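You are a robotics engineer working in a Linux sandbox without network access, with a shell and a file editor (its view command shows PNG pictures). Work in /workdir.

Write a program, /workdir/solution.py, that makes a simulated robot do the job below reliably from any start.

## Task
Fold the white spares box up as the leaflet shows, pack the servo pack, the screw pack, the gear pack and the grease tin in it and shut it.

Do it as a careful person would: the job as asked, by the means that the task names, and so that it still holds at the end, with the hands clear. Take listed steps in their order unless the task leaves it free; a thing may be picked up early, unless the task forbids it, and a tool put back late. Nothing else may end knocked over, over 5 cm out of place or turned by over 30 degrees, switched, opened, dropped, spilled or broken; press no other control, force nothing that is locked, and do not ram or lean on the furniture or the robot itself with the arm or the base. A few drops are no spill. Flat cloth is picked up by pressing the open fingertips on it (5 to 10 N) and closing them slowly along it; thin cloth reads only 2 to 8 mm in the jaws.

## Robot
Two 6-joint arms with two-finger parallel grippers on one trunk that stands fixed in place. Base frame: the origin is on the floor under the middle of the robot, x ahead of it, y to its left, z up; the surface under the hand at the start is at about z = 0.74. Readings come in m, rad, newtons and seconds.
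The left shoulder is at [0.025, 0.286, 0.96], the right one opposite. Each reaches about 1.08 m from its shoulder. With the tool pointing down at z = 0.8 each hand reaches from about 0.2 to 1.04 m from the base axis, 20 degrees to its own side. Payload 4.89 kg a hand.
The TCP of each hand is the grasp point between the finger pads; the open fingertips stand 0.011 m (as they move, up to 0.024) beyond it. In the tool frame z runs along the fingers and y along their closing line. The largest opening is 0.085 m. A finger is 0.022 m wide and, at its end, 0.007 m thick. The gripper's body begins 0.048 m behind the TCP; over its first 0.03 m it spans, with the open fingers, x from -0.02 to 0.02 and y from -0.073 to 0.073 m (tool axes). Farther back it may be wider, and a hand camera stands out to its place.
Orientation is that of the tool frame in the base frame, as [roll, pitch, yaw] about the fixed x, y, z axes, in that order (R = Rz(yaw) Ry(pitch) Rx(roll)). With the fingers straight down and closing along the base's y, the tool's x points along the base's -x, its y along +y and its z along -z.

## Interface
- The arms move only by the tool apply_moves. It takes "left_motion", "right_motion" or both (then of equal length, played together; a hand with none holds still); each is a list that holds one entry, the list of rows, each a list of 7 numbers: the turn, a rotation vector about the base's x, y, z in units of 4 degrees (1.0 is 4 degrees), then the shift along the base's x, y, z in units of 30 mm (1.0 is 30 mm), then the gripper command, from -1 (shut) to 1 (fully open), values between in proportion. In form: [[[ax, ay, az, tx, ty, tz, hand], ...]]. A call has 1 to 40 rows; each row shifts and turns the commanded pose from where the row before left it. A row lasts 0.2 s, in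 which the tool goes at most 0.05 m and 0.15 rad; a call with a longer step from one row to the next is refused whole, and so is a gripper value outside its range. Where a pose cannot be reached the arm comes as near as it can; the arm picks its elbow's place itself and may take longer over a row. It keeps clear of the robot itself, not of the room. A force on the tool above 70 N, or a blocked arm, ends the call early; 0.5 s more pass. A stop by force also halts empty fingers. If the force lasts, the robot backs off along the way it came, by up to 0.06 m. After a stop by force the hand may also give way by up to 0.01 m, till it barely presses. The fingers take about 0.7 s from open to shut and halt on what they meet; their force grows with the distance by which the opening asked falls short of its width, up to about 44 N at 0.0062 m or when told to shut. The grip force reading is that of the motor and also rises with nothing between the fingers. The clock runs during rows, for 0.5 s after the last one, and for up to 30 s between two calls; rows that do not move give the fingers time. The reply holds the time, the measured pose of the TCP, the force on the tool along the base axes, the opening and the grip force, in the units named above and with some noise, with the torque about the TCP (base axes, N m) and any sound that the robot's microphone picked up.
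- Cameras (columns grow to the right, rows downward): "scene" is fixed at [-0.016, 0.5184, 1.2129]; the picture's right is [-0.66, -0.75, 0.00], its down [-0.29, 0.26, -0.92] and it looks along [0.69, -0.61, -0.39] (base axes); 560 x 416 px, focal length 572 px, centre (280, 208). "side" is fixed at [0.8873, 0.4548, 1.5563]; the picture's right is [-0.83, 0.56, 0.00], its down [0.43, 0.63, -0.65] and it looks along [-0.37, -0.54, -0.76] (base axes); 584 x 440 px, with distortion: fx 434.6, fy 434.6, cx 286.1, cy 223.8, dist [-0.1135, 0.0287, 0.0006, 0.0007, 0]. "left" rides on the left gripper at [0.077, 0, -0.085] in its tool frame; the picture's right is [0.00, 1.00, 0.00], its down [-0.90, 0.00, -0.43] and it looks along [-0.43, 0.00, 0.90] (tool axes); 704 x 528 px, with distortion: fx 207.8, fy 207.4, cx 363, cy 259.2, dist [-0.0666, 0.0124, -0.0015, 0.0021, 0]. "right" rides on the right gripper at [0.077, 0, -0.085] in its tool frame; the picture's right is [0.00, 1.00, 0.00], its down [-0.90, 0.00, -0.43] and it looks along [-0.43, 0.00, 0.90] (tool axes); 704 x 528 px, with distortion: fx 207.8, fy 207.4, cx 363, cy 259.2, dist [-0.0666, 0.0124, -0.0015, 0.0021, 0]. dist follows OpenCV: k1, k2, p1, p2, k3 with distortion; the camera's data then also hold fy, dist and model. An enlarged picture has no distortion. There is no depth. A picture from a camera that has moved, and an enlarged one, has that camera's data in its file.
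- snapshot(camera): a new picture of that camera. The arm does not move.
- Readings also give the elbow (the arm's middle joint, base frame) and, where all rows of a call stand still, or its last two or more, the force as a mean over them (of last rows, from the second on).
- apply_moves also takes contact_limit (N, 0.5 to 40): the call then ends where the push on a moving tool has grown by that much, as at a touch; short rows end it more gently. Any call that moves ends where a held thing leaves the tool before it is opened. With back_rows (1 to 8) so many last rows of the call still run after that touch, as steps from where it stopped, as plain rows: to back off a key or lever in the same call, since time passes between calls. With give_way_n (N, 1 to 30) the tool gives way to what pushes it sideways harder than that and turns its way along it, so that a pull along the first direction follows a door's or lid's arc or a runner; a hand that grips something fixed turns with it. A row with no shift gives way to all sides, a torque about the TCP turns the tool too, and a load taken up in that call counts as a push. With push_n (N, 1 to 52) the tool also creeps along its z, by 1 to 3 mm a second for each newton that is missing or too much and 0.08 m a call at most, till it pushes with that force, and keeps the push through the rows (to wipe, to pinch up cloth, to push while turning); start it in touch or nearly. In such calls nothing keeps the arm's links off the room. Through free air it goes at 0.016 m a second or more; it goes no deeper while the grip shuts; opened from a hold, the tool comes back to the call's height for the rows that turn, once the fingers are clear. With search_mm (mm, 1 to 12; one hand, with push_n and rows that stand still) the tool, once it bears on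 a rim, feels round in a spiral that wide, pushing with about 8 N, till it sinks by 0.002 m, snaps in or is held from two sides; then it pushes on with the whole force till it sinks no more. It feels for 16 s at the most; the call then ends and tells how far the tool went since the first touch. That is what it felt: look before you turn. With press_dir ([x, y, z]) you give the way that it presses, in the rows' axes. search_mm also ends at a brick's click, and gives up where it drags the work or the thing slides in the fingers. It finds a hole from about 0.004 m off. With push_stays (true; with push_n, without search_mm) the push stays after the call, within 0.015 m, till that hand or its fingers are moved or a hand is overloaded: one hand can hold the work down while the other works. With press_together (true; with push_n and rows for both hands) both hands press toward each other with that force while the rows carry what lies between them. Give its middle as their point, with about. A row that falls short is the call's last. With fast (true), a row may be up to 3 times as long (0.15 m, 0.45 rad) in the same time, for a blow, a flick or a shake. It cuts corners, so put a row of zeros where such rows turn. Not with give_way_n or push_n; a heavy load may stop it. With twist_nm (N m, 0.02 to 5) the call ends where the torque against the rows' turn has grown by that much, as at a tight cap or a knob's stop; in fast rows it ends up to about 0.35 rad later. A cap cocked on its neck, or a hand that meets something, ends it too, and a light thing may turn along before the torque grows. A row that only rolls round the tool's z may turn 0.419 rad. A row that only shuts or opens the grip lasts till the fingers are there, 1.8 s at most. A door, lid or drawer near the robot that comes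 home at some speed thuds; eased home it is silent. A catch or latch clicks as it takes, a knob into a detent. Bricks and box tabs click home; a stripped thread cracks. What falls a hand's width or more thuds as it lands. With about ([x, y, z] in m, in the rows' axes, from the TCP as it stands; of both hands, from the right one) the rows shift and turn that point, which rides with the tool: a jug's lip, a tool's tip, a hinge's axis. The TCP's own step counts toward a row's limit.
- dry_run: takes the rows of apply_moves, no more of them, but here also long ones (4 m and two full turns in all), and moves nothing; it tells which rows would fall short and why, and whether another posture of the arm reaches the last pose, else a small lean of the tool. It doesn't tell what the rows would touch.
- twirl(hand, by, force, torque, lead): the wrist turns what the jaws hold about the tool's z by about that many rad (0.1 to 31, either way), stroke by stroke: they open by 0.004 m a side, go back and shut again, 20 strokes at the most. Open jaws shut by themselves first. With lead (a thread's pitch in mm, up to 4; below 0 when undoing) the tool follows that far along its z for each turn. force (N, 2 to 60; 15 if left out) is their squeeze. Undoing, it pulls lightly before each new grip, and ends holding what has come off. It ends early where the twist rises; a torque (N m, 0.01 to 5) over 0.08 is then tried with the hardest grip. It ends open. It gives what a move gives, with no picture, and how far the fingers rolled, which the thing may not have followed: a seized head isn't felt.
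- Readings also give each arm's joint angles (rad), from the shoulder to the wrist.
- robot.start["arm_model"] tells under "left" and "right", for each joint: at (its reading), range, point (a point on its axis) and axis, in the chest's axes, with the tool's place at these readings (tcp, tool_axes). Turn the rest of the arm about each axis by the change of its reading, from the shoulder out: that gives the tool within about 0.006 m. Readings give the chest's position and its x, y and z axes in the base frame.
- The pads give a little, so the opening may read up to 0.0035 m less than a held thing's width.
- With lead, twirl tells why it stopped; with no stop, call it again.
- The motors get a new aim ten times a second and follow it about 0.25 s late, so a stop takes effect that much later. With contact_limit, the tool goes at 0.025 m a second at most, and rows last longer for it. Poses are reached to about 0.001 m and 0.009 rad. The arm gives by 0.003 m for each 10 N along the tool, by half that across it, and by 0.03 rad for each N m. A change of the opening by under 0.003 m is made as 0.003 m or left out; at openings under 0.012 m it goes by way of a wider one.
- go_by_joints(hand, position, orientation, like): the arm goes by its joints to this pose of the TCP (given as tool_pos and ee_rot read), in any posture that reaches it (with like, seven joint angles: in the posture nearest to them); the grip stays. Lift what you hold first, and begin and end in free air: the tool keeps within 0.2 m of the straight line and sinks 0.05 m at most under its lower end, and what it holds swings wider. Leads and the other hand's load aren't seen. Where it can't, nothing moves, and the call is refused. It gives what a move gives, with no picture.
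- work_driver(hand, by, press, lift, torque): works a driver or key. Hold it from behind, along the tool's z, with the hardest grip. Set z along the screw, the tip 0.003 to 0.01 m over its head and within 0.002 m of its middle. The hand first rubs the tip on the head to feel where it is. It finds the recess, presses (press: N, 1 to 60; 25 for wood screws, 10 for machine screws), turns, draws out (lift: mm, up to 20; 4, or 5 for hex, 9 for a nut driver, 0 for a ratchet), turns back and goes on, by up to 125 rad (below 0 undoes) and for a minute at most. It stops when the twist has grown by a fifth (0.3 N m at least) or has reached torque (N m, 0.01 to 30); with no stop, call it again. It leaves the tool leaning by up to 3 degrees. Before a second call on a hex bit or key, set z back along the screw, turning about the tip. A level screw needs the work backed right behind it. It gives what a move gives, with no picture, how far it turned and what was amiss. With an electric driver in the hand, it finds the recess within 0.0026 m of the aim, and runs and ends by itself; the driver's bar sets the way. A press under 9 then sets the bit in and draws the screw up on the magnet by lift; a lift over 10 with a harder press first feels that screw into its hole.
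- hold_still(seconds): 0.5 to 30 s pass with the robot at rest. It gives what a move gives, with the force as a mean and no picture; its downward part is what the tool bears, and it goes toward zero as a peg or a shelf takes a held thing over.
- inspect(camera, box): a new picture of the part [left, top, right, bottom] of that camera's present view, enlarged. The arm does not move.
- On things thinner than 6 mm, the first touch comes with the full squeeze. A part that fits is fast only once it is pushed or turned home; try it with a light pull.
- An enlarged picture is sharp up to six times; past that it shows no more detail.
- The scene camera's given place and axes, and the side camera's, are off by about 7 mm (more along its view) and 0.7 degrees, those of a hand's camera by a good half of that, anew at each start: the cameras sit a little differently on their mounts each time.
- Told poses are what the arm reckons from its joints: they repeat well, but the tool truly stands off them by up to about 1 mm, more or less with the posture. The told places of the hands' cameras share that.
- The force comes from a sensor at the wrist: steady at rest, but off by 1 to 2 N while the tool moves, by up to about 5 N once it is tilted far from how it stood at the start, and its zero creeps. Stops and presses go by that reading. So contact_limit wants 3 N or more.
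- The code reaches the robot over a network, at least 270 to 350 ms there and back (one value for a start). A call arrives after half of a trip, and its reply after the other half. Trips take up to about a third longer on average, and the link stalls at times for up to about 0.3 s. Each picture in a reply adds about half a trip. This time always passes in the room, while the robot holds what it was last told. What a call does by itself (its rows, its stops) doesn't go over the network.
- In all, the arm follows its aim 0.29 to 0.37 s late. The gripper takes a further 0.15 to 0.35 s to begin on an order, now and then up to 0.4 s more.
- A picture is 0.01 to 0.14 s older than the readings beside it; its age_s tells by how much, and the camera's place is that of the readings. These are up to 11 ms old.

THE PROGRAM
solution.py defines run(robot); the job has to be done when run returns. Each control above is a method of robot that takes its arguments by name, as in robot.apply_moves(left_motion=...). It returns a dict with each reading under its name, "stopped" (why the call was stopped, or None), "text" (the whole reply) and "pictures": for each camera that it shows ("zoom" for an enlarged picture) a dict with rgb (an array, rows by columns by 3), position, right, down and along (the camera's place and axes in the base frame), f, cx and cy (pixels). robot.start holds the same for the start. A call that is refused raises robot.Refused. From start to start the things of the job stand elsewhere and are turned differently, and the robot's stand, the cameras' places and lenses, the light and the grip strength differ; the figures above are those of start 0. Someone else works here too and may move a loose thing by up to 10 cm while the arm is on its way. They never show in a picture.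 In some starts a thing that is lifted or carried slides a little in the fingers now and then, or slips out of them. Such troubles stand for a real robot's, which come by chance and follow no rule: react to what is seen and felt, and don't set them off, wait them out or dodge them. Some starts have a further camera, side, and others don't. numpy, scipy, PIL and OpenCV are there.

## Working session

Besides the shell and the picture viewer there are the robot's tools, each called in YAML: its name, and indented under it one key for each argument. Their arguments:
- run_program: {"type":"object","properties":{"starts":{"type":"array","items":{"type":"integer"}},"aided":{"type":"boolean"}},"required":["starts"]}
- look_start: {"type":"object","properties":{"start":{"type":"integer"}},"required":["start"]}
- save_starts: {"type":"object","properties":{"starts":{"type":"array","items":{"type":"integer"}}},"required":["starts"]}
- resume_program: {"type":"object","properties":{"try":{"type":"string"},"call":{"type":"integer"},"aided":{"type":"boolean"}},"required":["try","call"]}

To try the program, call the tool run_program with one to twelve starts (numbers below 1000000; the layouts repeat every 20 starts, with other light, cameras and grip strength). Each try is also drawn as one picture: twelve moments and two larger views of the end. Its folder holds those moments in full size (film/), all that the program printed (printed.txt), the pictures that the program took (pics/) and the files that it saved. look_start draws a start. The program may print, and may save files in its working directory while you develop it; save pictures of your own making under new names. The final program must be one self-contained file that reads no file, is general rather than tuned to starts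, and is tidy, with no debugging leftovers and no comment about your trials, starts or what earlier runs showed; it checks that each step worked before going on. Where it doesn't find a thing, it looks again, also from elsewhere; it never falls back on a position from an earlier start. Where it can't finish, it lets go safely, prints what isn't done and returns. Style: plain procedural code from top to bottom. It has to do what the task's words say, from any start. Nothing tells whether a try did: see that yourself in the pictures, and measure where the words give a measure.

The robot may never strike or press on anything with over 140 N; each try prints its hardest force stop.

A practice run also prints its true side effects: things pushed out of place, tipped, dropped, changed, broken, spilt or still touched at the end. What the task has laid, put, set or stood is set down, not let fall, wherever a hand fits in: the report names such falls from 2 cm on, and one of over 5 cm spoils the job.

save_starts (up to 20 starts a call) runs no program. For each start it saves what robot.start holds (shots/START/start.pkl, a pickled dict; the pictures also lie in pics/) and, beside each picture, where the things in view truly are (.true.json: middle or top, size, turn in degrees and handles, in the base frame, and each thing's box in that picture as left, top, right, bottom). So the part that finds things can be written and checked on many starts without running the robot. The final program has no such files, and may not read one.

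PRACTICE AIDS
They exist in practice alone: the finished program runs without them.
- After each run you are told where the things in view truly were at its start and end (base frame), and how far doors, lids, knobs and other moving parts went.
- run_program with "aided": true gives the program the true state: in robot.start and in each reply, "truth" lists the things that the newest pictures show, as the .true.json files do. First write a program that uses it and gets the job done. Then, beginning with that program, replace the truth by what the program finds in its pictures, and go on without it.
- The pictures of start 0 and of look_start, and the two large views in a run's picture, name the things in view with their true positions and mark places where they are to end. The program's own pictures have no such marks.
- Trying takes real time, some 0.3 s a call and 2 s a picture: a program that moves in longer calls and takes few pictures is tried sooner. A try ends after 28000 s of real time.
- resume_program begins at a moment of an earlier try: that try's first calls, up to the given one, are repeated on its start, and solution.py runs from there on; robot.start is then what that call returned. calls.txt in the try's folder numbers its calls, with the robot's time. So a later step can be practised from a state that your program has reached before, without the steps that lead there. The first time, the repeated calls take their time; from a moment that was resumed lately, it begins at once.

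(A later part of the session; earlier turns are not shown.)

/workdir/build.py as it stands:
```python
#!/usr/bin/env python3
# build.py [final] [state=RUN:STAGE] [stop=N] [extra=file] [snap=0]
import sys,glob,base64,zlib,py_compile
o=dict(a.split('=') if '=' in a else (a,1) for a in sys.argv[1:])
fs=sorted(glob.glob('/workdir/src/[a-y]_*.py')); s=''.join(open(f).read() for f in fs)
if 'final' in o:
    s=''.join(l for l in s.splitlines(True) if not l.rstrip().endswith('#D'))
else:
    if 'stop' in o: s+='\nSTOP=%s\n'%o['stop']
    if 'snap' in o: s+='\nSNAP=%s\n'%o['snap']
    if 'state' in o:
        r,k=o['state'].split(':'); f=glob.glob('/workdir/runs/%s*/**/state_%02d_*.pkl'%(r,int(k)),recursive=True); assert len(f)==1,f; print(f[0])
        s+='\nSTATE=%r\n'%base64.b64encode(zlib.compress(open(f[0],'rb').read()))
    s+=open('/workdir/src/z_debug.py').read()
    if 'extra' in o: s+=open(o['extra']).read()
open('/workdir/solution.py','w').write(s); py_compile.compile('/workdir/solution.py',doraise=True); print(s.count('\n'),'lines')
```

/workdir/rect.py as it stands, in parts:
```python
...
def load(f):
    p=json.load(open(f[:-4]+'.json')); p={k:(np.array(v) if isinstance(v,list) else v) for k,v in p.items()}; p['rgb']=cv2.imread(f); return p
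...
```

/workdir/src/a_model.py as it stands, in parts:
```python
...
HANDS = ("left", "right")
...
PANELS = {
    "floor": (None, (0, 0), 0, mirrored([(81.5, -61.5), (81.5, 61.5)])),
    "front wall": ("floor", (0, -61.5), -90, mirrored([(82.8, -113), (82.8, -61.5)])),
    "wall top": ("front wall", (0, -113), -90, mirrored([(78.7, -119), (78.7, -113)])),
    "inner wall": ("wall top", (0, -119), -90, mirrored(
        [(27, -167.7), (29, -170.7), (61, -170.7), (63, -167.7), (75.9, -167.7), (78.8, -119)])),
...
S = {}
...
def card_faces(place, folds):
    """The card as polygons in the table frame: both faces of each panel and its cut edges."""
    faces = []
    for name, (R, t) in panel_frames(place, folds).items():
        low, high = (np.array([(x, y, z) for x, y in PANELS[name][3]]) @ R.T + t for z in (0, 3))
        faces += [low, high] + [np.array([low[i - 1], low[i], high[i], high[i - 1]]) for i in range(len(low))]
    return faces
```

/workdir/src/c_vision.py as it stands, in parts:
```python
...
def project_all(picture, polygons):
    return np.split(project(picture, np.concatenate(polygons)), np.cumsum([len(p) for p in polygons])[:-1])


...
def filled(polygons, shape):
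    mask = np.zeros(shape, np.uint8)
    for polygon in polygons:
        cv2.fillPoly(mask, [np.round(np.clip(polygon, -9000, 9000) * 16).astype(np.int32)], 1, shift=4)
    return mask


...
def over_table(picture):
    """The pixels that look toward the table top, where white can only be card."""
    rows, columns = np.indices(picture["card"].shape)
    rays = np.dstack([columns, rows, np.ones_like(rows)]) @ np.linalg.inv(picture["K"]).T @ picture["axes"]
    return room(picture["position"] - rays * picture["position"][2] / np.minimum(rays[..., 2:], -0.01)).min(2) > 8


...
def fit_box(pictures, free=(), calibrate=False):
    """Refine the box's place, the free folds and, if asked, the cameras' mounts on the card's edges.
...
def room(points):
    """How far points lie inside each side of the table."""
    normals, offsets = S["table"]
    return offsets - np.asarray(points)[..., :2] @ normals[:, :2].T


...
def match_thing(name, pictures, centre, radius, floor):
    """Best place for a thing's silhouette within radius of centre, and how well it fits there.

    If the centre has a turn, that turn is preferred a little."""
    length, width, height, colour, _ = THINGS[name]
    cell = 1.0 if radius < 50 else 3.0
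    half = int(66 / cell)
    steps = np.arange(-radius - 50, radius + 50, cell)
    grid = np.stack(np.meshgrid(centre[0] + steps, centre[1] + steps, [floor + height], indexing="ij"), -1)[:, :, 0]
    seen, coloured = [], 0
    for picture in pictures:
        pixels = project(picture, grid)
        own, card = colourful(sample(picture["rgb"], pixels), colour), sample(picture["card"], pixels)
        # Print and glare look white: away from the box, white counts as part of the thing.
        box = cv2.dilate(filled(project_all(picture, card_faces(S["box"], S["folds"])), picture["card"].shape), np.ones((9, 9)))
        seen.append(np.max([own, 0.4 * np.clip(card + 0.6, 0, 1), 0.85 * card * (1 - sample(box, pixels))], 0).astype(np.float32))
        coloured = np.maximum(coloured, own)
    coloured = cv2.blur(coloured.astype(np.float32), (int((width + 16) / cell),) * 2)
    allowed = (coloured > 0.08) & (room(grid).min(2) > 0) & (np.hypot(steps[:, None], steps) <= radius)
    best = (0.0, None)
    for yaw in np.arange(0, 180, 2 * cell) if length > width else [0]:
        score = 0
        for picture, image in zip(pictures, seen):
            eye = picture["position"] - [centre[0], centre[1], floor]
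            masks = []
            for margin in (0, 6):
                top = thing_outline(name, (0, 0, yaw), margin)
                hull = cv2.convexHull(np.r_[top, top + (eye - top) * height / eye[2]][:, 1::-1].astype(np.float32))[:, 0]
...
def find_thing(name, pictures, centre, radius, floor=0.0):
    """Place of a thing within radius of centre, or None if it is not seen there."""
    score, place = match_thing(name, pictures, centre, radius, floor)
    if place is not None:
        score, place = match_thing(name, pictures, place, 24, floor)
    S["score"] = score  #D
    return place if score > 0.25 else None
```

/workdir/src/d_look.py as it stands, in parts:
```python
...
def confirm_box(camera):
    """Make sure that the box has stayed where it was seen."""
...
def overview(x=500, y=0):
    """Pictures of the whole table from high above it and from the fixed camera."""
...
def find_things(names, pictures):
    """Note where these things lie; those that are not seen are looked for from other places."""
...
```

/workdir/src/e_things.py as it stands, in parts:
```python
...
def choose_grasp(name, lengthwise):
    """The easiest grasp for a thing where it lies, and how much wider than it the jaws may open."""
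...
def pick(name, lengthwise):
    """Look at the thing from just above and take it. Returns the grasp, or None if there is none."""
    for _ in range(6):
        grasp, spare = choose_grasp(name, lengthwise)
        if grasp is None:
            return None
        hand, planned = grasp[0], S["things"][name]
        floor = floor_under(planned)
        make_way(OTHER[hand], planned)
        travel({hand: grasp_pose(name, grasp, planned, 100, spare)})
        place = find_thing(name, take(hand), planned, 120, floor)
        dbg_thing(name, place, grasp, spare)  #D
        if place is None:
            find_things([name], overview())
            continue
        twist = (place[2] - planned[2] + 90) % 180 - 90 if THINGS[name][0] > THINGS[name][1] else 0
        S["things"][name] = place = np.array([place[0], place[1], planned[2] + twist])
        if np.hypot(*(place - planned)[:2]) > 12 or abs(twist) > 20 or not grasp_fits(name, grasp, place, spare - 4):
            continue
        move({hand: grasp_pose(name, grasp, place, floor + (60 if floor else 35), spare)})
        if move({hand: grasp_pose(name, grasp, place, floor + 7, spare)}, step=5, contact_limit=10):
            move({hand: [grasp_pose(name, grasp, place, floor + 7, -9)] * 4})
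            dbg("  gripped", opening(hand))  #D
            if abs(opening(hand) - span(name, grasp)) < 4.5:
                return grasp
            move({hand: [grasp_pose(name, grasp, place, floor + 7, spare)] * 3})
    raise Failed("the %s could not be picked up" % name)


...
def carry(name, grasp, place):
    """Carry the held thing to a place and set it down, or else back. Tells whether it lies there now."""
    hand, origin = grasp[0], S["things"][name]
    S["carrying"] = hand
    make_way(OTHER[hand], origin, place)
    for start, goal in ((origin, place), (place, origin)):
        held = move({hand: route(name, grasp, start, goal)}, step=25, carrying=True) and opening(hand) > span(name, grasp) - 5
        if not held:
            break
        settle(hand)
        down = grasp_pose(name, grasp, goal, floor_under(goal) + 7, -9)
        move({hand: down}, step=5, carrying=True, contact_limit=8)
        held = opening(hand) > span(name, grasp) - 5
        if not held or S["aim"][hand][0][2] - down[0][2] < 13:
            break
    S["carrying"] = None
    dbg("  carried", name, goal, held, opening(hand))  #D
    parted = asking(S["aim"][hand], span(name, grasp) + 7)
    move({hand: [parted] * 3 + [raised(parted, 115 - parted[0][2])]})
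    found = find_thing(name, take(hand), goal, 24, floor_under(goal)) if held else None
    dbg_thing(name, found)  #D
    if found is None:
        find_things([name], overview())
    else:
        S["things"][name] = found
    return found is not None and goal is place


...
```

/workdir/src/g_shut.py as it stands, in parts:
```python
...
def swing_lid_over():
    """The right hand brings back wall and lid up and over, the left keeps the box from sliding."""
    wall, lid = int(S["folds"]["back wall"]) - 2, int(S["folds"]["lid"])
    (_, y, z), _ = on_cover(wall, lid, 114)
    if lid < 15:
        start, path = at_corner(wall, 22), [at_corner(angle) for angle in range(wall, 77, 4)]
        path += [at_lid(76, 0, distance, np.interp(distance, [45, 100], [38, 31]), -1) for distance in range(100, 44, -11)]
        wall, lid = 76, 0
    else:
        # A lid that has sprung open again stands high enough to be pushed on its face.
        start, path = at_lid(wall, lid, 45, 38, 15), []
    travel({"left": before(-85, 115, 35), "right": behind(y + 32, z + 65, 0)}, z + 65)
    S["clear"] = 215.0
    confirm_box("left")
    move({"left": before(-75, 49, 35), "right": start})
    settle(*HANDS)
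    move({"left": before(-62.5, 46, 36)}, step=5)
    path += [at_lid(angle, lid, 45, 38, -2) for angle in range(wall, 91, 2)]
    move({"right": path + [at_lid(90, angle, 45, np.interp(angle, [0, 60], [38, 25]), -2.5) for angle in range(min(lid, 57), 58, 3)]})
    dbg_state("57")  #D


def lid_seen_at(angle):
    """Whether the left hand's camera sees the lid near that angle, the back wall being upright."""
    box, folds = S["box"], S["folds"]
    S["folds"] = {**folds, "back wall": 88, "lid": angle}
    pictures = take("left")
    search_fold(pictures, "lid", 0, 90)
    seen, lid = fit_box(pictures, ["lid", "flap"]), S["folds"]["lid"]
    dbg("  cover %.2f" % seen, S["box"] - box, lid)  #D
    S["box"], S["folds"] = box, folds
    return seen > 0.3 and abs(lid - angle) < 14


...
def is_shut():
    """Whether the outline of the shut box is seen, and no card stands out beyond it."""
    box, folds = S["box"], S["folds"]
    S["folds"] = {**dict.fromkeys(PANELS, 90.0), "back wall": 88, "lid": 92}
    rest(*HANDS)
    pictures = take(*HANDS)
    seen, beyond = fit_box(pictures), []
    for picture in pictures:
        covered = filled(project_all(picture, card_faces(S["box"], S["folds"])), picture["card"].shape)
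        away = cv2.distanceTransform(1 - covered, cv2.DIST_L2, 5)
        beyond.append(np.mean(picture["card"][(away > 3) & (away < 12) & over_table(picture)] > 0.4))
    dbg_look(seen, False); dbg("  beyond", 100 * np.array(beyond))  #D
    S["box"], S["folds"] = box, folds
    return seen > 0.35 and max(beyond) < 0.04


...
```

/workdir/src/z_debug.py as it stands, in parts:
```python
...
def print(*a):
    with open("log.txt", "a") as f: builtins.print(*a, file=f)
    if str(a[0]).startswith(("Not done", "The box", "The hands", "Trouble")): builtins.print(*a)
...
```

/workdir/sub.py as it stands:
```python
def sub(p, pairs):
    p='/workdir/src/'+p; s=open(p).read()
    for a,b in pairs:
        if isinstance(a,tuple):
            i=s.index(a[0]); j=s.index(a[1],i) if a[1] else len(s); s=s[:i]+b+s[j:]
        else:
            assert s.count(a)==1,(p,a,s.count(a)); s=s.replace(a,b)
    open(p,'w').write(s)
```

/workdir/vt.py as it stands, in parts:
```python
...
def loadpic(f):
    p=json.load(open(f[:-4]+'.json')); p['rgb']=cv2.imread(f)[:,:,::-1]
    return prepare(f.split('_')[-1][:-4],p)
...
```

View /workdir/m.png

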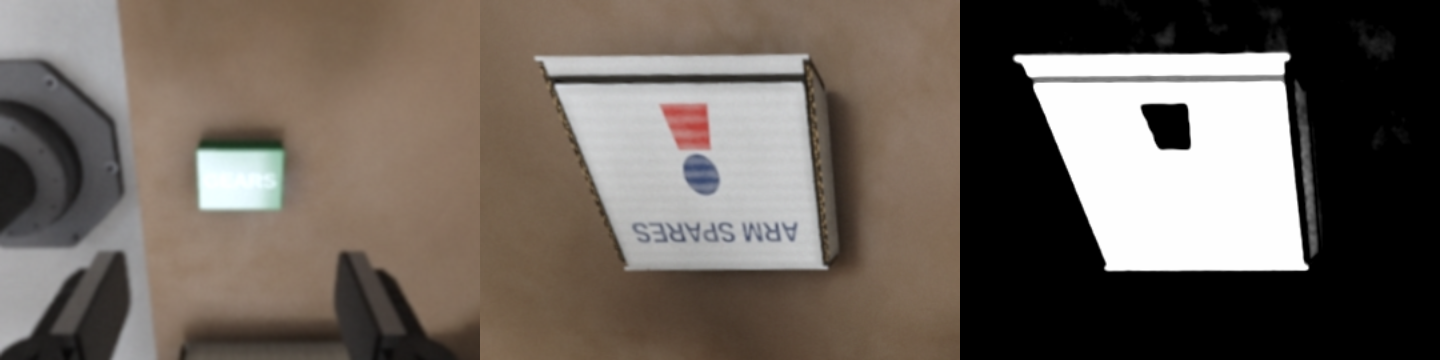

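```bash
cd /workdir; python - <<'E'
from sub import sub
sub('c_vision.py',[('''    allowed = (coloured > 0.08) & (room(grid).min(2) > 0) & (np.hypot(steps[:, None], steps) <= radius)
''','''    off = np.hypot(steps[:, None], steps)
    allowed = ((coloured > 0.08) | (len(centre) > 2) & (off < 12)) & (room(grid).min(2) > 0) & (off <= radius)
'''),
('''    If the centre has a turn, that turn is preferred a little."""''','''    A centre with a turn is where the thing is expected: that turn is preferred a little, and
    there the silhouette counts even if glare hides the colour."""''')])
sub('e_things.py',[('''    for _ in range(6):
        grasp, spare = choose_grasp(name, lengthwise)''','''    just_found = False
    for _ in range(7):
        grasp, spare = choose_grasp(name, lengthwise)'''),
('''        if place is None:
            find_things([name], overview())
            continue
''','''        just_found = place is None and not just_found
        if just_found:
            find_things([name], overview())
            continue
        place = planned if place is None else place
'''),
('''    return found is not None and goal is place
''','''    return held and goal is place and np.hypot(*(S["things"][name] - place)[:2]) < 25
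''')])
sub('g_shut.py',[('confirm_box("left")','confirm_box("right")'),('(away > 3) & (away < 12)','(away > 6) & (away < 16)'),('max(beyond) < 0.04','max(beyond) < 0.05'),('return seen > 0.35 and max','return seen > 0.28 and max'),('return seen > 0.3 and abs(lid','return seen > 0.25 and abs(lid')])
E
cat > t4.py <<'E'
exec(open('vt.py').read())
k,st,_=pickle.load(open(glob.glob('runs/060_start25/state_15*')[0],'rb')); S.update(st)
fs=[f for f in sorted(glob.glob('runs/060_start25/pics/*_left.png')) if json.load(open(f[:-4]+'.json'))['position'][2]<1.0]
print(find_thing('gear pack',[loadpic(fs[-1])],S['things']['gear pack'],120),S['score'])
for d in sorted(glob.glob('runs/06*')+glob.glob('runs/059*')):
    f=glob.glob(d+'/state_17*')
    if not f: continue
    k,st,_=pickle.load(open(f[0],'rb')); S.update(st)
    S["folds"].update(dict.fromkeys(list(PANELS)[1:],90.0)); S["folds"].update({"back wall": 88, "lid": 92})
    P=[loadpic(sorted(glob.glob(d+'/pics/*_%s.png'%h))[-1]) for h in HANDS]
    seen=fit_box(P); r=[]
    for picture in P:
        away = cv2.distanceTransform(1 - filled(project_all(picture, card_faces(S["box"], S["folds"])), picture["card"].shape), cv2.DIST_L2, 5)
        r.append((picture["card"][(away > 6) & (away < 16) & over_table(picture)] > 0.4).mean())
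    print(d[5:],'%.2f'%seen,np.array(r),end='; ')
E
python t4.py; ./build.py snap=0
```

```text
[510. 249.   0.] 0.6818896
059_start20 0.65 [0. 0.]; 059_start23 0.55 [0. 0.]; 059_start27 0.44 [0. 0.]; 059_start32 0.62 [0. 0.]; 059_start37 0.68 [0. 0.]; 059_start56 0.56 [0. 0.]; 060_start21 0.68 [0. 0.]; 060_start22 0.65 [0. 0.]; 060_start24 0.70 [0. 0.]; 060_start26 0.42 [0. 0.]; 060_start28 0.68 [0. 0.]; 060_start29 0.57 [0. 0.]; 060_start30 0.62 [0. 0.]; 1683 lines
```

run_program:
  starts: [25,33,34,35,36,38,39,41,45,46]
  aided: true

```text
start 25: the program ran to its end; ended at 862 s after 303 calls; force stops 0; side effects: none; picture: runs/061_start25/film.png
truly, at the start (base frame, m): white spares box middle [0.66, 0.072, 0.741], turned -72.0 degrees; servo pack middle [0.683, 0.345, 0.75], turned 20.0 degrees; white spares box inside top [0.662, 0.072, 0.743], turned -72.0 degrees; screw pack middle [0.572, -0.14, 0.748], turned -67.0 degrees; gear pack middle [0.51, 0.227, 0.748], turned 13.0 degrees; grease tin middle [0.744, -0.197, 0.748], turned -71.0 degrees; white spares box left back ear middle [0.709, 0.2, 0.741], turned to 0.0 degrees (shut 90.0, open 0.0); white spares box left lid wing middle [0.793, 0.217, 0.741], turned to 0.0 degrees (shut 90.0, open 0.0); ring bearing middle [0.6, -0.385, 0.745], turned -90.0 degrees; white spares box right front ear middle [0.611, -0.058, 0.741], turned to -0.0 degrees (shut 90.0, open 0.0); white spares box left side middle [0.626, 0.173, 0.741], turned to -0.0 degrees (shut 90.0, open 0.0); turntable middle [0.72, -0.415, 0.766], turned -90.0 degrees; white spares box right side middle [0.694, -0.03, 0.741], turned to -0.0 degrees (shut 90.0, open 0.0); base motor middle [0.59, -0.47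, 0.755], turned -90.0 degrees; white spares box lid middle [0.821, 0.125, 0.741], turned to -0.0 degrees (shut 90.0, open 0.0); white spares box left front ear middle [0.543, 0.146, 0.741], turned to -0.0 degrees (shut 90.0, open 0.0)
truly, at the end (base frame, m): white spares box middle [0.535, 0.051, 0.741], turned -88.0 degrees; white spares box inside top [0.536, 0.051, 0.743], turned -88.0 degrees; screw pack middle [0.557, 0.082, 0.751], turned -88.0 degrees; gear pack middle [0.513, 0.018, 0.751], turned 92.0 degrees; grease tin middle [0.557, 0.019, 0.751], turned -70.0 degrees; white spares box right back ear middle [0.595, -0.001, 0.767], turned to 89.4 degrees (shut 90.0, open 0.0); white spares box left back ear middle [0.592, 0.106, 0.767], turned to 89.4 degrees (shut 90.0, open 0.0); white spares box right lid wing middle [0.541, -0.026, 0.775], turned to 88.3 degrees (shut 90.0, open 0.0); white spares box left lid wing middle [0.536, 0.129, 0.775], turned to 88.4 degrees (shut 90.0, open 0.0); white spares box right side middle [0.537, -0.031, 0.767], turned to 89.2 degrees (shut 90.0, open 0.0); white spares box left side middle [0.532, 0.133, 0.767], turned to 89.2 degrees (shut 90.0, open 0.0); white spares box lid middle [0.542, 0.051, 0.793], turned to 91.6 degrees (shut 90.0, open 0.0); white spares box back wall middle [0.598, 0.053, 0.767], turned to 87.4 degrees (shut 90.0, open 0.0); white spares box right front ear middle [0.478, -0.003, 0.767], turned to 89.6 degrees (shut 90.0, open 0.0); white spares box left front ear middle [0.475, 0.102, 0.767], turned to 89.6 degrees (shut 90.0, open 0.0); white spares box wall top middle [0.476, 0.049, 0.793], turned to 89.8 degrees (shut 90.0, open 0.0)
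truly, parts that move: white spares box left back ear turns from 90 (shut) to 0 (open) degrees: 0 at the start, -42.6 to 152.3 on the way, 89.4 at the end; white spares box left lid wing turns from 90 (shut) to 0 (open) degrees: 0 at the start, 0 to 117.9 on the way, 88.4 at the end; white spares box right front ear turns from 90 (shut) to 0 (open) degrees: -0 at the start, -32.9 to 150.9 on the way, 89.6 at the end; white spares box left side turns from 90 (shut) to 0 (open) degrees: -0 at the start, -0 to 151.9 on the way, 89.2 at the end; white spares box right side turns from 90 (shut) to 0 (open) degrees: -0 at the start, -0 to 149.6 on the way, 89.2 at the end; white spares box lid turns from 90 (shut) to 0 (open) degrees: -0 at the start, -0.1 to 91.6 on the way, 91.6 at the end; white spares box left front ear turns from 90 (shut) to 0 (open) degrees: -0 at the start, -42.2 to 151.4 on the way, 89.6 at the end; white spares box front wall turns from 90 (shut) to 0 (open) degrees: -0 at the start, -0.1 to 90.5 on the way, 89.4 at the end
The box is folded, packed and shut.

start 33: the program ran to its end; ended at 846 s after 295 calls; force stops 0; side effects: none; picture: runs/061_start33/film.png
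truly, at the start (base frame, m): white spares box middle [0.594, -0.001, 0.741], turned -74.0 degrees; servo pack middle [0.587, 0.229, 0.75], turned -20.0 degrees; white spares box inside top [0.596, 0.0, 0.743], turned -74.0 degrees; screw pack middle [0.496, -0.221, 0.748], turned 167.0 degrees; gear pack middle [0.77, 0.227, 0.748], turned -52.0 degrees; grease tin middle [0.619, -0.23, 0.748], turned -100.0 degrees; white spares box right front ear middle [0.54, -0.128, 0.741], turned to -0.0 degrees (shut 90.0, open 0.0); white spares box right side middle [0.624, -0.104, 0.741], turned to -0.0 degrees (shut 90.0, open 0.0); white spares box wall top middle [0.483, -0.033, 0.741], turned to -0.0 degrees (shut 90.0, open 0.0); white spares box front wall middle [0.511, -0.025, 0.741], turned to -0.0 degrees (shut 90.0, open 0.0); white spares box inner wall middle [0.456, -0.041, 0.741], turned to -0.0 degrees (shut 90.0, open 0.0); white spares box left side middle [0.565, 0.102, 0.741], turned to -0.0 degrees (shut 90.0, open 0.0); white spares box left back ear middle [0.648, 0.126, 0.741], turned to 0.0 degrees (shut 90.0, open 0.0); white spares box right back ear middle [0.708, -0.079, 0.741], turned to 0.0 degrees (shut 90.0, open 0.0); white spares box left front ear middle [0.481, 0.078, 0.741], turned to -0.0 degrees (shut 90.0, open 0.0); white spares box left lid wing middle [0.733, 0.139, 0.741], turned to 0.0 degrees (shut 90.0, open 0.0)
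truly, at the end (base frame, m): white spares box middle [0.525, 0.048, 0.741], turned -89.0 degrees; servo pack middle [0.501, 0.079, 0.753], turned 92.0 degrees; white spares box inside top [0.527, 0.048, 0.743], turned -89.0 degrees; screw pack middle [0.547, 0.077, 0.751], turned 91.0 degrees; gear pack middle [0.503, 0.014, 0.751], turned 91.0 degrees; grease tin middle [0.546, 0.014, 0.751], turned -99.0 degrees; white spares box left back ear middle [0.583, 0.102, 0.767], turned to 89.4 degrees (shut 90.0, open 0.0); white spares box right back ear middle [0.584, -0.005, 0.767], turned to 89.4 degrees (shut 90.0, open 0.0); white spares box right lid wing middle [0.53, -0.03, 0.774], turned to 88.3 degrees (shut 90.0, open 0.0); white spares box left lid wing middle [0.528, 0.125, 0.774], turned to 88.2 degrees (shut 90.0, open 0.0); white spares box right side middle [0.526, -0.034, 0.767], turned to 89.2 degrees (shut 90.0, open 0.0); white spares box left side middle [0.524, 0.129, 0.767], turned to 89.2 degrees (shut 90.0, open 0.0); white spares box lid middle [0.532, 0.048, 0.793], turned to 92.2 degrees (shut 90.0, open 0.0); white spares box back wall middle [0.588, 0.048, 0.767], turned to 87.5 degrees (shut 90.0, open 0.0); white spares box right front ear middle [0.467, -0.006, 0.767], turned to 89.6 degrees (shut 90.0, open 0.0); white spares box left front ear middle [0.466, 0.099, 0.767], turned to 89.6 degrees (shut 90.0, open 0.0)
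truly, parts that move: white spares box right front ear turns from 90 (shut) to 0 (open) degrees: -0 at the start, -43 to 152.2 on the way, 89.6 at the end; white spares box right side turns from 90 (shut) to 0 (open) degrees: -0 at the start, -0 to 152.1 on the way, 89.2 at the end; white spares box wall top turns from 90 (shut) to 0 (open) degrees: -0 at the start, -0.9 to 89.2 on the way, 88.9 at the end; white spares box front wall turns from 90 (shut) to 0 (open) degrees: -0 at the start, -0 to 90.3 on the way, 89.4 at the end; white spares box inner wall turns from 90 (shut) to 0 (open) degrees: -0 at the start, -1.4 to 109.9 on the way, 90.3 at the end; white spares box left side turns from 90 (shut) to 0 (open) degrees: -0 at the start, -0 to 152.1 on the way, 89.2 at the end; white spares box left back ear turns from 90 (shut) to 0 (open) degrees: 0 at the start, -43.6 to 151.2 on the way, 89.4 at the end; white spares box right back ear turns from 90 (shut) to 0 (open) degrees: 0 at the start, -43.4 to 152.5 on the way, 89.4 at the end
The box is folded, packed and shut.

start 34: the program ran to its end; ended at 869 s after 305 calls; force stops 0; side effects: none; picture: runs/061_start34/film.png
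truly, at the start (base frame, m): white spares box middle [0.522, -0.01, 0.741], turned -100.0 degrees; servo pack middle [0.729, 0.175, 0.75], turned -23.0 degrees; white spares box inside top [0.524, -0.01, 0.743], turned -100.0 degrees; screw pack middle [0.396, -0.177, 0.748], turned -82.0 degrees; gear pack middle [0.625, 0.203, 0.748], turned 49.0 degrees; grease tin middle [0.613, -0.224, 0.748], turned 167.0 degrees; white spares box right back ear middle [0.589, -0.13, 0.741], turned to 0.0 degrees (shut 90.0, open 0.0); white spares box right lid wing middle [0.675, -0.134, 0.741], turned to 0.0 degrees (shut 90.0, open 0.0); white spares box right side middle [0.503, -0.115, 0.741], turned to -0.0 degrees (shut 90.0, open 0.0); turntable middle [0.62, -0.465, 0.766], turned -90.0 degrees; ring bearing middle [0.5, -0.435, 0.745], turned -90.0 degrees; white spares box lid middle [0.689, -0.039, 0.741], turned to -0.0 degrees (shut 90.0, open 0.0); white spares box back wall middle [0.608, -0.025, 0.741], turned to -0.0 degrees (shut 90.0, open 0.0); white spares box left back ear middle [0.626, 0.08, 0.741], turned to 0.0 degrees (shut 90.0, open 0.0); white spares box lid flap middle [0.765, -0.053, 0.741], turned to 0.0 degrees (shut 90.0, open 0.0); white spares box right front ear middle [0.417, -0.1, 0.741], turned to -0.0 degrees (shut 90.0, open 0.0)
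truly, at the end (base frame, m): white spares box middle [0.52, 0.047, 0.741], turned -91.0 degrees; servo pack middle [0.496, 0.077, 0.753], turned 89.0 degrees; white spares box inside top [0.522, 0.047, 0.743], turned -91.0 degrees; screw pack middle [0.544, 0.076, 0.751], turned -91.0 degrees; gear pack middle [0.496, 0.013, 0.751], turned 88.0 degrees; grease tin middle [0.541, 0.013, 0.751], turned 166.0 degrees; white spares box right back ear middle [0.578, -0.008, 0.767], turned to 89.4 degrees (shut 90.0, open 0.0); white spares box left back ear middle [0.579, 0.099, 0.767], turned to 89.4 degrees (shut 90.0, open 0.0); white spares box left lid wing middle [0.526, 0.124, 0.774], turned to 88.8 degrees (shut 90.0, open 0.0); white spares box right lid wing middle [0.523, -0.031, 0.774], turned to 88.3 degrees (shut 90.0, open 0.0); white spares box left side middle [0.521, 0.128, 0.767], turned to 89.2 degrees (shut 90.0, open 0.0); white spares box right side middle [0.519, -0.035, 0.767], turned to 89.3 degrees (shut 90.0, open 0.0); white spares box lid middle [0.527, 0.046, 0.793], turned to 92.1 degrees (shut 90.0, open 0.0); white spares box back wall middle [0.583, 0.046, 0.767], turned to 87.5 degrees (shut 90.0, open 0.0); white spares box right front ear middle [0.461, -0.005, 0.767], turned to 89.6 degrees (shut 90.0, open 0.0); white spares box wall top middle [0.462, 0.048, 0.793], turned to 89.6 degrees (shut 90.0, open 0.0)
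truly, parts that move: white spares box right back ear turns from 90 (shut) to 0 (open) degrees: 0 at the start, -49 to 152.9 on the way, 89.4 at the end; white spares box right lid wing turns from 90 (shut) to 0 (open) degrees: 0 at the start, 0 to 117.5 on the way, 88.3 at the end; white spares box right side turns from 90 (shut) to 0 (open) degrees: -0 at the start, -0 to 153.6 on the way, 89.3 at the end; white spares box lid turns from 90 (shut) to 0 (open) degrees: -0 at the start, -0.1 to 92.1 on the way, 92.1 at the end; white spares box back wall turns from 90 (shut) to 0 (open) degrees: -0 at the start, -0.8 to 90.5 on the way, 87.5 at the end; white spares box left back ear turns from 90 (shut) to 0 (open) degrees: 0 at the start, -47.5 to 152 on the way, 89.4 at the end; white spares box lid flap turns from 90 (shut) to 0 (open) degrees: 0 at the start, 0 to 105.3 on the way, 87.5 at the end; white spares box right front ear turns from 90 (shut) to 0 (open) degrees: -0 at the start, -48.6 to 153.1 on the way, 89.6 at the end
The box is folded, packed and shut.

start 35: the program ran to its end; ended at 894 s after 311 calls; force stops 0; side effects: none; picture: runs/061_start35/film.png
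truly, at the start (base frame, m): white spares box middle [0.622, -0.037, 0.741], turned -58.0 degrees; servo pack middle [0.447, 0.124, 0.75], turned 81.0 degrees; white spares box inside top [0.623, -0.036, 0.743], turned -58.0 degrees; screw pack middle [0.82, -0.202, 0.748], turned -120.0 degrees; gear pack middle [0.64, 0.171, 0.748], turned 144.0 degrees; grease tin middle [0.899, -0.06, 0.748], turned -143.0 degrees; white spares box right front ear middle [0.604, -0.174, 0.741], turned to -0.0 degrees (shut 90.0, open 0.0); white spares box left back ear middle [0.639, 0.1, 0.741], turned to 0.0 degrees (shut 90.0, open 0.0); white spares box left side middle [0.565, 0.055, 0.741], turned to -0.0 degrees (shut 90.0, open 0.0); white spares box right side middle [0.678, -0.128, 0.741], turned to -0.0 degrees (shut 90.0, open 0.0); white spares box left front ear middle [0.491, 0.008, 0.741], turned to -0.0 degrees (shut 90.0, open 0.0); white spares box left lid wing middle [0.718, 0.135, 0.741], turned to 0.0 degrees (shut 90.0, open 0.0); white spares box wall top middle [0.523, -0.098, 0.741], turned to -0.0 degrees (shut 90.0, open 0.0); white spares box front wall middle [0.548, -0.083, 0.741], turned to -0.0 degrees (shut 90.0, open 0.0); white spares box inner wall middle [0.499, -0.113, 0.741], turned to -0.0 degrees (shut 90.0, open 0.0); white spares box right back ear middle [0.752, -0.082, 0.741], turned to 0.0 degrees (shut 90.0, open 0.0)
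truly, at the end (base frame, m): white spares box middle [0.52, 0.036, 0.741], turned -90.0 degrees; servo pack middle [0.498, 0.065, 0.753], turned 89.0 degrees; white spares box inside top [0.522, 0.036, 0.743], turned -90.0 degrees; screw pack middle [0.544, 0.066, 0.751], turned -91.0 degrees; gear pack middle [0.498, 0.001, 0.751], turned -90.0 degrees; grease tin middle [0.541, 0.003, 0.751], turned -146.0 degrees; white spares box left back ear middle [0.579, 0.089, 0.767], turned to 89.5 degrees (shut 90.0, open 0.0); white spares box right back ear middle [0.578, -0.018, 0.767], turned to 89.5 degrees (shut 90.0, open 0.0); white spares box left lid wing middle [0.525, 0.114, 0.774], turned to 88.3 degrees (shut 90.0, open 0.0); white spares box right lid wing middle [0.524, -0.041, 0.774], turned to 88.3 degrees (shut 90.0, open 0.0); white spares box left side middle [0.521, 0.118, 0.767], turned to 89.3 degrees (shut 90.0, open 0.0); white spares box right side middle [0.52, -0.046, 0.767], turned to 89.3 degrees (shut 90.0, open 0.0); white spares box lid middle [0.528, 0.036, 0.793], turned to 92.4 degrees (shut 90.0, open 0.0); white spares box back wall middle [0.583, 0.036, 0.767], turned to 87.5 degrees (shut 90.0, open 0.0); white spares box left front ear middle [0.462, 0.089, 0.767], turned to 89.6 degrees (shut 90.0, open 0.0); white spares box right front ear middle [0.462, -0.016, 0.767], turned to 89.6 degrees (shut 90.0, open 0.0)
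truly, parts that move: white spares box right front ear turns from 90 (shut) to 0 (open) degrees: -0 at the start, -45.1 to 152.7 on the way, 89.6 at the end; white spares box left back ear turns from 90 (shut) to 0 (open) degrees: 0 at the start, -42.2 to 150.6 on the way, 89.5 at the end; white spares box left side turns from 90 (shut) to 0 (open) degrees: -0 at the start, -0 to 151.8 on the way, 89.3 at the end; white spares box right side turns from 90 (shut) to 0 (open) degrees: -0 at the start, -0 to 152.6 on the way, 89.3 at the end; white spares box left front ear turns from 90 (shut) to 0 (open) degrees: -0 at the start, -41.8 to 152.5 on the way, 89.6 at the end; white spares box left lid wing turns from 90 (shut) to 0 (open) degrees: 0 at the start, 0 to 120.9 on the way, 88.3 at the end; white spares box wall top turns from 90 (shut) to 0 (open) degrees: -0 at the start, -0 to 89.4 on the way, 89.3 at the end; white spares box front wall turns from 90 (shut) to 0 (open) degrees: -0 at the start, -0 to 90.4 on the way, 89.4 at the end
The box is folded, packed and shut.

start 36: the program ran to its end; ended at 859 s after 294 calls; force stops 0; side effects: none; picture: runs/061_start36/film.png
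truly, at the start (base frame, m): white spares box middle [0.573, 0.023, 0.741], turned -58.0 degrees; servo pack middle [0.714, 0.28, 0.75], turned 173.0 degrees; white spares box inside top [0.575, 0.024, 0.743], turned -58.0 degrees; screw pack middle [0.686, -0.258, 0.748], turned -156.0 degrees; gear pack middle [0.507, 0.199, 0.748], turned -90.0 degrees; grease tin middle [0.662, -0.158, 0.748], turned -166.0 degrees; white spares box left back ear middle [0.591, 0.159, 0.741], turned to 0.0 degrees (shut 90.0, open 0.0); white spares box left side middle [0.517, 0.114, 0.741], turned to -0.0 degrees (shut 90.0, open 0.0); white spares box left lid wing middle [0.67, 0.194, 0.741], turned to 0.0 degrees (shut 90.0, open 0.0); white spares box left front ear middle [0.443, 0.068, 0.741], turned to -0.0 degrees (shut 90.0, open 0.0); white spares box back wall middle [0.648, 0.068, 0.741], turned to -0.0 degrees (shut 90.0, open 0.0); white spares box right front ear middle [0.555, -0.114, 0.741], turned to -0.0 degrees (shut 90.0, open 0.0); white spares box lid middle [0.717, 0.111, 0.741], turned to -0.0 degrees (shut 90.0, open 0.0); white spares box right side middle [0.629, -0.069, 0.741], turned to -0.0 degrees (shut 90.0, open 0.0); white spares box front wall middle [0.499, -0.023, 0.741], turned to -0.0 degrees (shut 90.0, open 0.0); white spares box inner wall middle [0.45, -0.053, 0.741], turned to -0.0 degrees (shut 90.0, open 0.0)
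truly, at the end (base frame, m): white spares box middle [0.523, 0.05, 0.741], turned -88.0 degrees; servo pack middle [0.499, 0.081, 0.753], turned 93.0 degrees; white spares box inside top [0.525, 0.05, 0.743], turned -88.0 degrees; screw pack middle [0.547, 0.08, 0.751], turned -87.0 degrees; gear pack middle [0.503, 0.016, 0.751], turned -87.0 degrees; grease tin middle [0.546, 0.018, 0.751], turned -165.0 degrees; white spares box left back ear middle [0.58, 0.105, 0.767], turned to 89.4 degrees (shut 90.0, open 0.0); white spares box right back ear middle [0.583, -0.002, 0.767], turned to 89.4 degrees (shut 90.0, open 0.0); white spares box right lid wing middle [0.53, -0.028, 0.774], turned to 88.6 degrees (shut 90.0, open 0.0); white spares box left lid wing middle [0.525, 0.127, 0.774], turned to 88.3 degrees (shut 90.0, open 0.0); white spares box right side middle [0.526, -0.032, 0.767], turned to 89.4 degrees (shut 90.0, open 0.0); white spares box left side middle [0.52, 0.131, 0.767], turned to 89.2 degrees (shut 90.0, open 0.0); white spares box lid middle [0.53, 0.05, 0.793], turned to 92.4 degrees (shut 90.0, open 0.0); white spares box back wall middle [0.586, 0.052, 0.767], turned to 87.5 degrees (shut 90.0, open 0.0); white spares box right front ear middle [0.466, -0.005, 0.767], turned to 89.6 degrees (shut 90.0, open 0.0); white spares box left front ear middle [0.463, 0.1, 0.767], turned to 89.6 degrees (shut 90.0, open 0.0)
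truly, parts that move: white spares box left back ear turns from 90 (shut) to 0 (open) degrees: 0 at the start, -33.8 to 153 on the way, 89.4 at the end; white spares box left side turns from 90 (shut) to 0 (open) degrees: -0 at the start, -0 to 149.7 on the way, 89.2 at the end; white spares box left lid wing turns from 90 (shut) to 0 (open) degrees: 0 at the start, 0 to 117.6 on the way, 88.3 at the end; white spares box left front ear turns from 90 (shut) to 0 (open) degrees: -0 at the start, -33.4 to 151.1 on the way, 89.6 at the end; white spares box back wall turns from 90 (shut) to 0 (open) degrees: -0 at the start, -1 to 90.5 on the way, 87.5 at the end; white spares box right front ear turns from 90 (shut) to 0 (open) degrees: -0 at the start, -42.2 to 151.6 on the way, 89.6 at the end; white spares box lid turns from 90 (shut) to 0 (open) degrees: -0 at the start, -0.1 to 92.4 on the way, 92.4 at the end; white spares box right side turns from 90 (shut) to 0 (open) degrees: -0 at the start, -0 to 151.9 on the way, 89.4 at the end
The box is folded, packed and shut.

start 38: the program ran to its end; ended at 846 s after 304 calls; force stops 0; side effects: none; picture: runs/061_start38/film.png
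truly, at the start (base frame, m): white spares box middle [0.619, 0.141, 0.741], turned -100.0 degrees; servo pack middle [0.464, 0.409, 0.75], turned 139.0 degrees; white spares box inside top [0.621, 0.141, 0.743], turned -100.0 degrees; screw pack middle [0.738, -0.116, 0.748], turned -20.0 degrees; gear pack middle [0.816, 0.286, 0.748], turned -117.0 degrees; grease tin middle [0.5, -0.013, 0.748], turned -112.0 degrees; white spares box right side middle [0.601, 0.035, 0.741], turned to -0.0 degrees (shut 90.0, open 0.0); white spares box right front ear middle [0.515, 0.05, 0.741], turned to -0.0 degrees (shut 90.0, open 0.0); white spares box left front ear middle [0.551, 0.261, 0.741], turned to -0.0 degrees (shut 90.0, open 0.0); white spares box right back ear middle [0.686, 0.021, 0.741], turned to 0.0 degrees (shut 90.0, open 0.0); white spares box left side middle [0.637, 0.247, 0.741], turned to -0.0 degrees (shut 90.0, open 0.0); white spares box front wall middle [0.533, 0.156, 0.741], turned to -0.0 degrees (shut 90.0, open 0.0); white spares box wall top middle [0.505, 0.161, 0.741], turned to -0.0 degrees (shut 90.0, open 0.0); white spares box right lid wing middle [0.772, 0.017, 0.741], turned to 0.0 degrees (shut 90.0, open 0.0); white spares box left back ear middle [0.723, 0.231, 0.741], turned to 0.0 degrees (shut 90.0, open 0.0); white spares box back wall middle [0.705, 0.126, 0.741], turned to -0.0 degrees (shut 90.0, open 0.0)
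truly, at the end (base frame, m): white spares box middle [0.523, 0.052, 0.741], turned -90.0 degrees; servo pack middle [0.501, 0.082, 0.753], turned 91.0 degrees; white spares box inside top [0.525, 0.052, 0.743], turned -90.0 degrees; screw pack middle [0.544, 0.082, 0.751], turned -90.0 degrees; gear pack middle [0.502, 0.018, 0.751], turned -90.0 degrees; grease tin middle [0.545, 0.019, 0.751], turned -111.0 degrees; white spares box left back ear middle [0.581, 0.105, 0.767], turned to 89.5 degrees (shut 90.0, open 0.0); white spares box right back ear middle [0.582, -0.001, 0.767], turned to 89.5 degrees (shut 90.0, open 0.0); white spares box left lid wing middle [0.527, 0.129, 0.774], turned to 88.4 degrees (shut 90.0, open 0.0); white spares box right lid wing middle [0.528, -0.026, 0.774], turned to 88.4 degrees (shut 90.0, open 0.0); white spares box left side middle [0.523, 0.133, 0.767], turned to 89.2 degrees (shut 90.0, open 0.0); white spares box right side middle [0.524, -0.03, 0.767], turned to 89.2 degrees (shut 90.0, open 0.0); white spares box lid middle [0.53, 0.052, 0.793], turned to 92.2 degrees (shut 90.0, open 0.0); white spares box back wall middle [0.586, 0.052, 0.767], turned to 87.5 degrees (shut 90.0, open 0.0); white spares box left front ear middle [0.465, 0.104, 0.767], turned to 89.6 degrees (shut 90.0, open 0.0); white spares box right front ear middle [0.465, -0.001, 0.767], turned to 89.6 degrees (shut 90.0, open 0.0)
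truly, parts that move: white spares box right side turns from 90 (shut) to 0 (open) degrees: -0 at the start, -0 to 152.2 on the way, 89.2 at the end; white spares box right front ear turns from 90 (shut) to 0 (open) degrees: -0 at the start, -43.6 to 151.4 on the way, 89.6 at the end; white spares box left front ear turns from 90 (shut) to 0 (open) degrees: -0 at the start, -40.2 to 152.3 on the way, 89.6 at the end; white spares box right back ear turns from 90 (shut) to 0 (open) degrees: 0 at the start, -44 to 152.5 on the way, 89.5 at the end; white spares box left side turns from 90 (shut) to 0 (open) degrees: -0 at the start, -0 to 151.4 on the way, 89.2 at the end; white spares box front wall turns from 90 (shut) to 0 (open) degrees: -0 at the start, -0 to 90.3 on the way, 89.5 at the end; white spares box wall top turns from 90 (shut) to 0 (open) degrees: -0 at the start, -0.4 to 88.7 on the way, 84.6 at the end; white spares box right lid wing turns from 90 (shut) to 0 (open) degrees: 0 at the start, 0 to 118.8 on the way, 88.4 at the end
The box is folded, packed and shut.

start 39: the program ran to its end; ended at 834 s after 283 calls; force stops 0; side effects: none; picture: runs/061_start39/film.png
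truly, at the start (base frame, m): white spares box middle [0.569, 0.09, 0.741], turned -74.0 degrees; servo pack middle [0.503, 0.323, 0.75], turned 28.0 degrees; white spares box inside top [0.57, 0.091, 0.743], turned -74.0 degrees; screw pack middle [0.571, -0.236, 0.748], turned -15.0 degrees; gear pack middle [0.481, 0.243, 0.748], turned 15.0 degrees; grease tin middle [0.753, -0.1, 0.748], turned -72.0 degrees; white spares box right side middle [0.597, -0.013, 0.741], turned to 0.0 degrees (shut 90.0, open 0.0); white spares box right back ear middle [0.681, 0.011, 0.741], turned to 0.0 degrees (shut 90.0, open 0.0); white spares box right front ear middle [0.513, -0.036, 0.741], turned to -0.0 degrees (shut 90.0, open 0.0); white spares box left side middle [0.54, 0.194, 0.741], turned to -0.0 degrees (shut 90.0, open 0.0); white spares box left front ear middle [0.455, 0.17, 0.741], turned to -0.0 degrees (shut 90.0, open 0.0); white spares box left back ear middle [0.623, 0.217, 0.741], turned to 0.0 degrees (shut 90.0, open 0.0); white spares box right lid wing middle [0.76, 0.045, 0.741], turned to 0.0 degrees (shut 90.0, open 0.0); white spares box front wall middle [0.484, 0.067, 0.741], turned to -0.0 degrees (shut 90.0, open 0.0); white spares box back wall middle [0.653, 0.114, 0.741], turned to -0.0 degrees (shut 90.0, open 0.0); white spares box wall top middle [0.457, 0.059, 0.741], turned to -0.0 degrees (shut 90.0, open 0.0)
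truly, at the end (base frame, m): white spares box middle [0.522, 0.052, 0.741], turned -89.0 degrees; servo pack middle [0.499, 0.084, 0.753], turned 91.0 degrees; white spares box inside top [0.523, 0.052, 0.743], turned -89.0 degrees; screw pack middle [0.546, 0.082, 0.751], turned 91.0 degrees; gear pack middle [0.502, 0.019, 0.751], turned 92.0 degrees; grease tin middle [0.543, 0.02, 0.751], turned -71.0 degrees; white spares box left back ear middle [0.579, 0.107, 0.767], turned to 89.4 degrees (shut 90.0, open 0.0); white spares box right back ear middle [0.581, 0.0, 0.767], turned to 89.4 degrees (shut 90.0, open 0.0); white spares box right lid wing middle [0.528, -0.025, 0.774], turned to 88.9 degrees (shut 90.0, open 0.0); white spares box left lid wing middle [0.524, 0.13, 0.774], turned to 88.2 degrees (shut 90.0, open 0.0); white spares box right side middle [0.523, -0.03, 0.767], turned to 89.4 degrees (shut 90.0, open 0.0); white spares box left side middle [0.52, 0.134, 0.767], turned to 89.2 degrees (shut 90.0, open 0.0); white spares box lid middle [0.529, 0.052, 0.793], turned to 92.4 degrees (shut 90.0, open 0.0); white spares box back wall middle [0.584, 0.053, 0.767], turned to 87.5 degrees (shut 90.0, open 0.0); white spares box right front ear middle [0.464, -0.002, 0.767], turned to 89.6 degrees (shut 90.0, open 0.0); white spares box left front ear middle [0.462, 0.103, 0.767], turned to 89.6 degrees (shut 90.0, open 0.0)
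truly, parts that move: white spares box right side turns from 90 (shut) to 0 (open) degrees: 0 at the start, 0 to 151 on the way, 89.4 at the end; white spares box right back ear turns from 90 (shut) to 0 (open) degrees: 0 at the start, -39 to 151.8 on the way, 89.4 at the end; white spares box right front ear turns from 90 (shut) to 0 (open) degrees: -0 at the start, -38.6 to 152.7 on the way, 89.6 at the end; white spares box left side turns from 90 (shut) to 0 (open) degrees: -0 at the start, -0 to 152.9 on the way, 89.2 at the end; white spares box left front ear turns from 90 (shut) to 0 (open) degrees: -0 at the start, -46.1 to 152.7 on the way, 89.6 at the end; white spares box left back ear turns from 90 (shut) to 0 (open) degrees: 0 at the start, -46.5 to 152.9 on the way, 89.4 at the end; white spares box right lid wing turns from 90 (shut) to 0 (open) degrees: 0 at the start, 0 to 121.2 on the way, 88.9 at the end; white spares box front wall turns from 90 (shut) to 0 (open) degrees: -0 at the start, -0.1 to 90.5 on the way, 89.4 at the end
The box is folded, packed and shut.

start 41: the program ran to its end; ended at 920 s after 322 calls; force stops 0; side effects: none; picture: runs/061_start41/film.png
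truly, at the start (base frame, m): white spares box middle [0.705, 0.225, 0.741], turned 162.0 degrees; servo pack middle [0.541, 0.298, 0.75], turned -171.0 degrees; white spares box inside top [0.705, 0.223, 0.743], turned 162.0 degrees; screw pack middle [0.453, -0.213, 0.748], turned -62.0 degrees; gear pack middle [0.473, 0.199, 0.748], turned 27.0 degrees; grease tin middle [0.539, -0.136, 0.748], turned -41.0 degrees; white spares box right front ear middle [0.631, 0.342, 0.741], turned to -0.0 degrees (shut 90.0, open 0.0); white spares box right side middle [0.604, 0.259, 0.741], turned to -0.0 degrees (shut 90.0, open 0.0); white spares box inner wall middle [0.751, 0.362, 0.741], turned to -0.0 degrees (shut 90.0, open 0.0); white spares box wall top middle [0.742, 0.335, 0.741], turned to -0.0 degrees (shut 90.0, open 0.0); white spares box front wall middle [0.733, 0.308, 0.741], turned to -0.0 degrees (shut 90.0, open 0.0); white spares box right back ear middle [0.577, 0.176, 0.741], turned to 0.0 degrees (shut 90.0, open 0.0); white spares box lid flap middle [0.628, -0.009, 0.741], turned to 0.0 degrees (shut 90.0, open 0.0); white spares box back wall middle [0.678, 0.142, 0.741], turned to -0.0 degrees (shut 90.0, open 0.0); white spares box left front ear middle [0.835, 0.274, 0.741], turned to -0.0 degrees (shut 90.0, open 0.0); white spares box lid middle [0.652, 0.064, 0.741], turned to -0.0 degrees (shut 90.0, open 0.0)
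truly, at the end (base frame, m): white spares box middle [0.528, 0.044, 0.741], turned -92.0 degrees; servo pack middle [0.508, 0.077, 0.753], turned 89.0 degrees; white spares box inside top [0.53, 0.044, 0.743], turned -92.0 degrees; screw pack middle [0.553, 0.073, 0.751], turned -92.0 degrees; gear pack middle [0.506, 0.012, 0.751], turned 88.0 degrees; grease tin middle [0.548, 0.01, 0.751], turned -43.0 degrees; white spares box right back ear middle [0.585, -0.012, 0.767], turned to 89.4 degrees (shut 90.0, open 0.0); white spares box left back ear middle [0.589, 0.095, 0.767], turned to 89.4 degrees (shut 90.0, open 0.0); white spares box left lid wing middle [0.535, 0.121, 0.775], turned to 87.8 degrees (shut 90.0, open 0.0); white spares box right lid wing middle [0.529, -0.034, 0.775], turned to 88.2 degrees (shut 90.0, open 0.0); white spares box left side middle [0.531, 0.125, 0.767], turned to 89.2 degrees (shut 90.0, open 0.0); white spares box right side middle [0.525, -0.038, 0.767], turned to 89.2 degrees (shut 90.0, open 0.0); white spares box lid middle [0.535, 0.043, 0.794], turned to 91.5 degrees (shut 90.0, open 0.0); white spares box back wall middle [0.591, 0.041, 0.767], turned to 87.4 degrees (shut 90.0, open 0.0); white spares box left front ear middle [0.472, 0.098, 0.767], turned to 89.6 degrees (shut 90.0, open 0.0); white spares box right front ear middle [0.468, -0.007, 0.767], turned to 89.6 degrees (shut 90.0, open 0.0)
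truly, parts that move: white spares box right front ear turns from 90 (shut) to 0 (open) degrees: -0 at the start, -35.7 to 152 on the way, 89.6 at the end; white spares box right side turns from 90 (shut) to 0 (open) degrees: -0 at the start, -0 to 150.3 on the way, 89.2 at the end; white spares box inner wall turns from 90 (shut) to 0 (open) degrees: -0 at the start, -1.5 to 109.8 on the way, 90 at the end; white spares box wall top turns from 90 (shut) to 0 (open) degrees: -0 at the start, -0.9 to 89.3 on the way, 89.2 at the end; white spares box front wall turns from 90 (shut) to 0 (open) degrees: -0 at the start, -0.1 to 90.2 on the way, 89.4 at the end; white spares box right back ear turns from 90 (shut) to 0 (open) degrees: 0 at the start, -36.1 to 150.4 on the way, 89.4 at the end; white spares box lid flap turns from 90 (shut) to 0 (open) degrees: 0 at the start, 0 to 105.1 on the way, 88.1 at the end; white spares box back wall turns from 90 (shut) to 0 (open) degrees: -0 at the start, -0.9 to 90.5 on the way, 87.4 at the end
The box is folded, packed and shut.

start 45: the program ran to its end; ended at 896 s after 310 calls; force stops 0; side effects: none; picture: runs/061_start45/film.png
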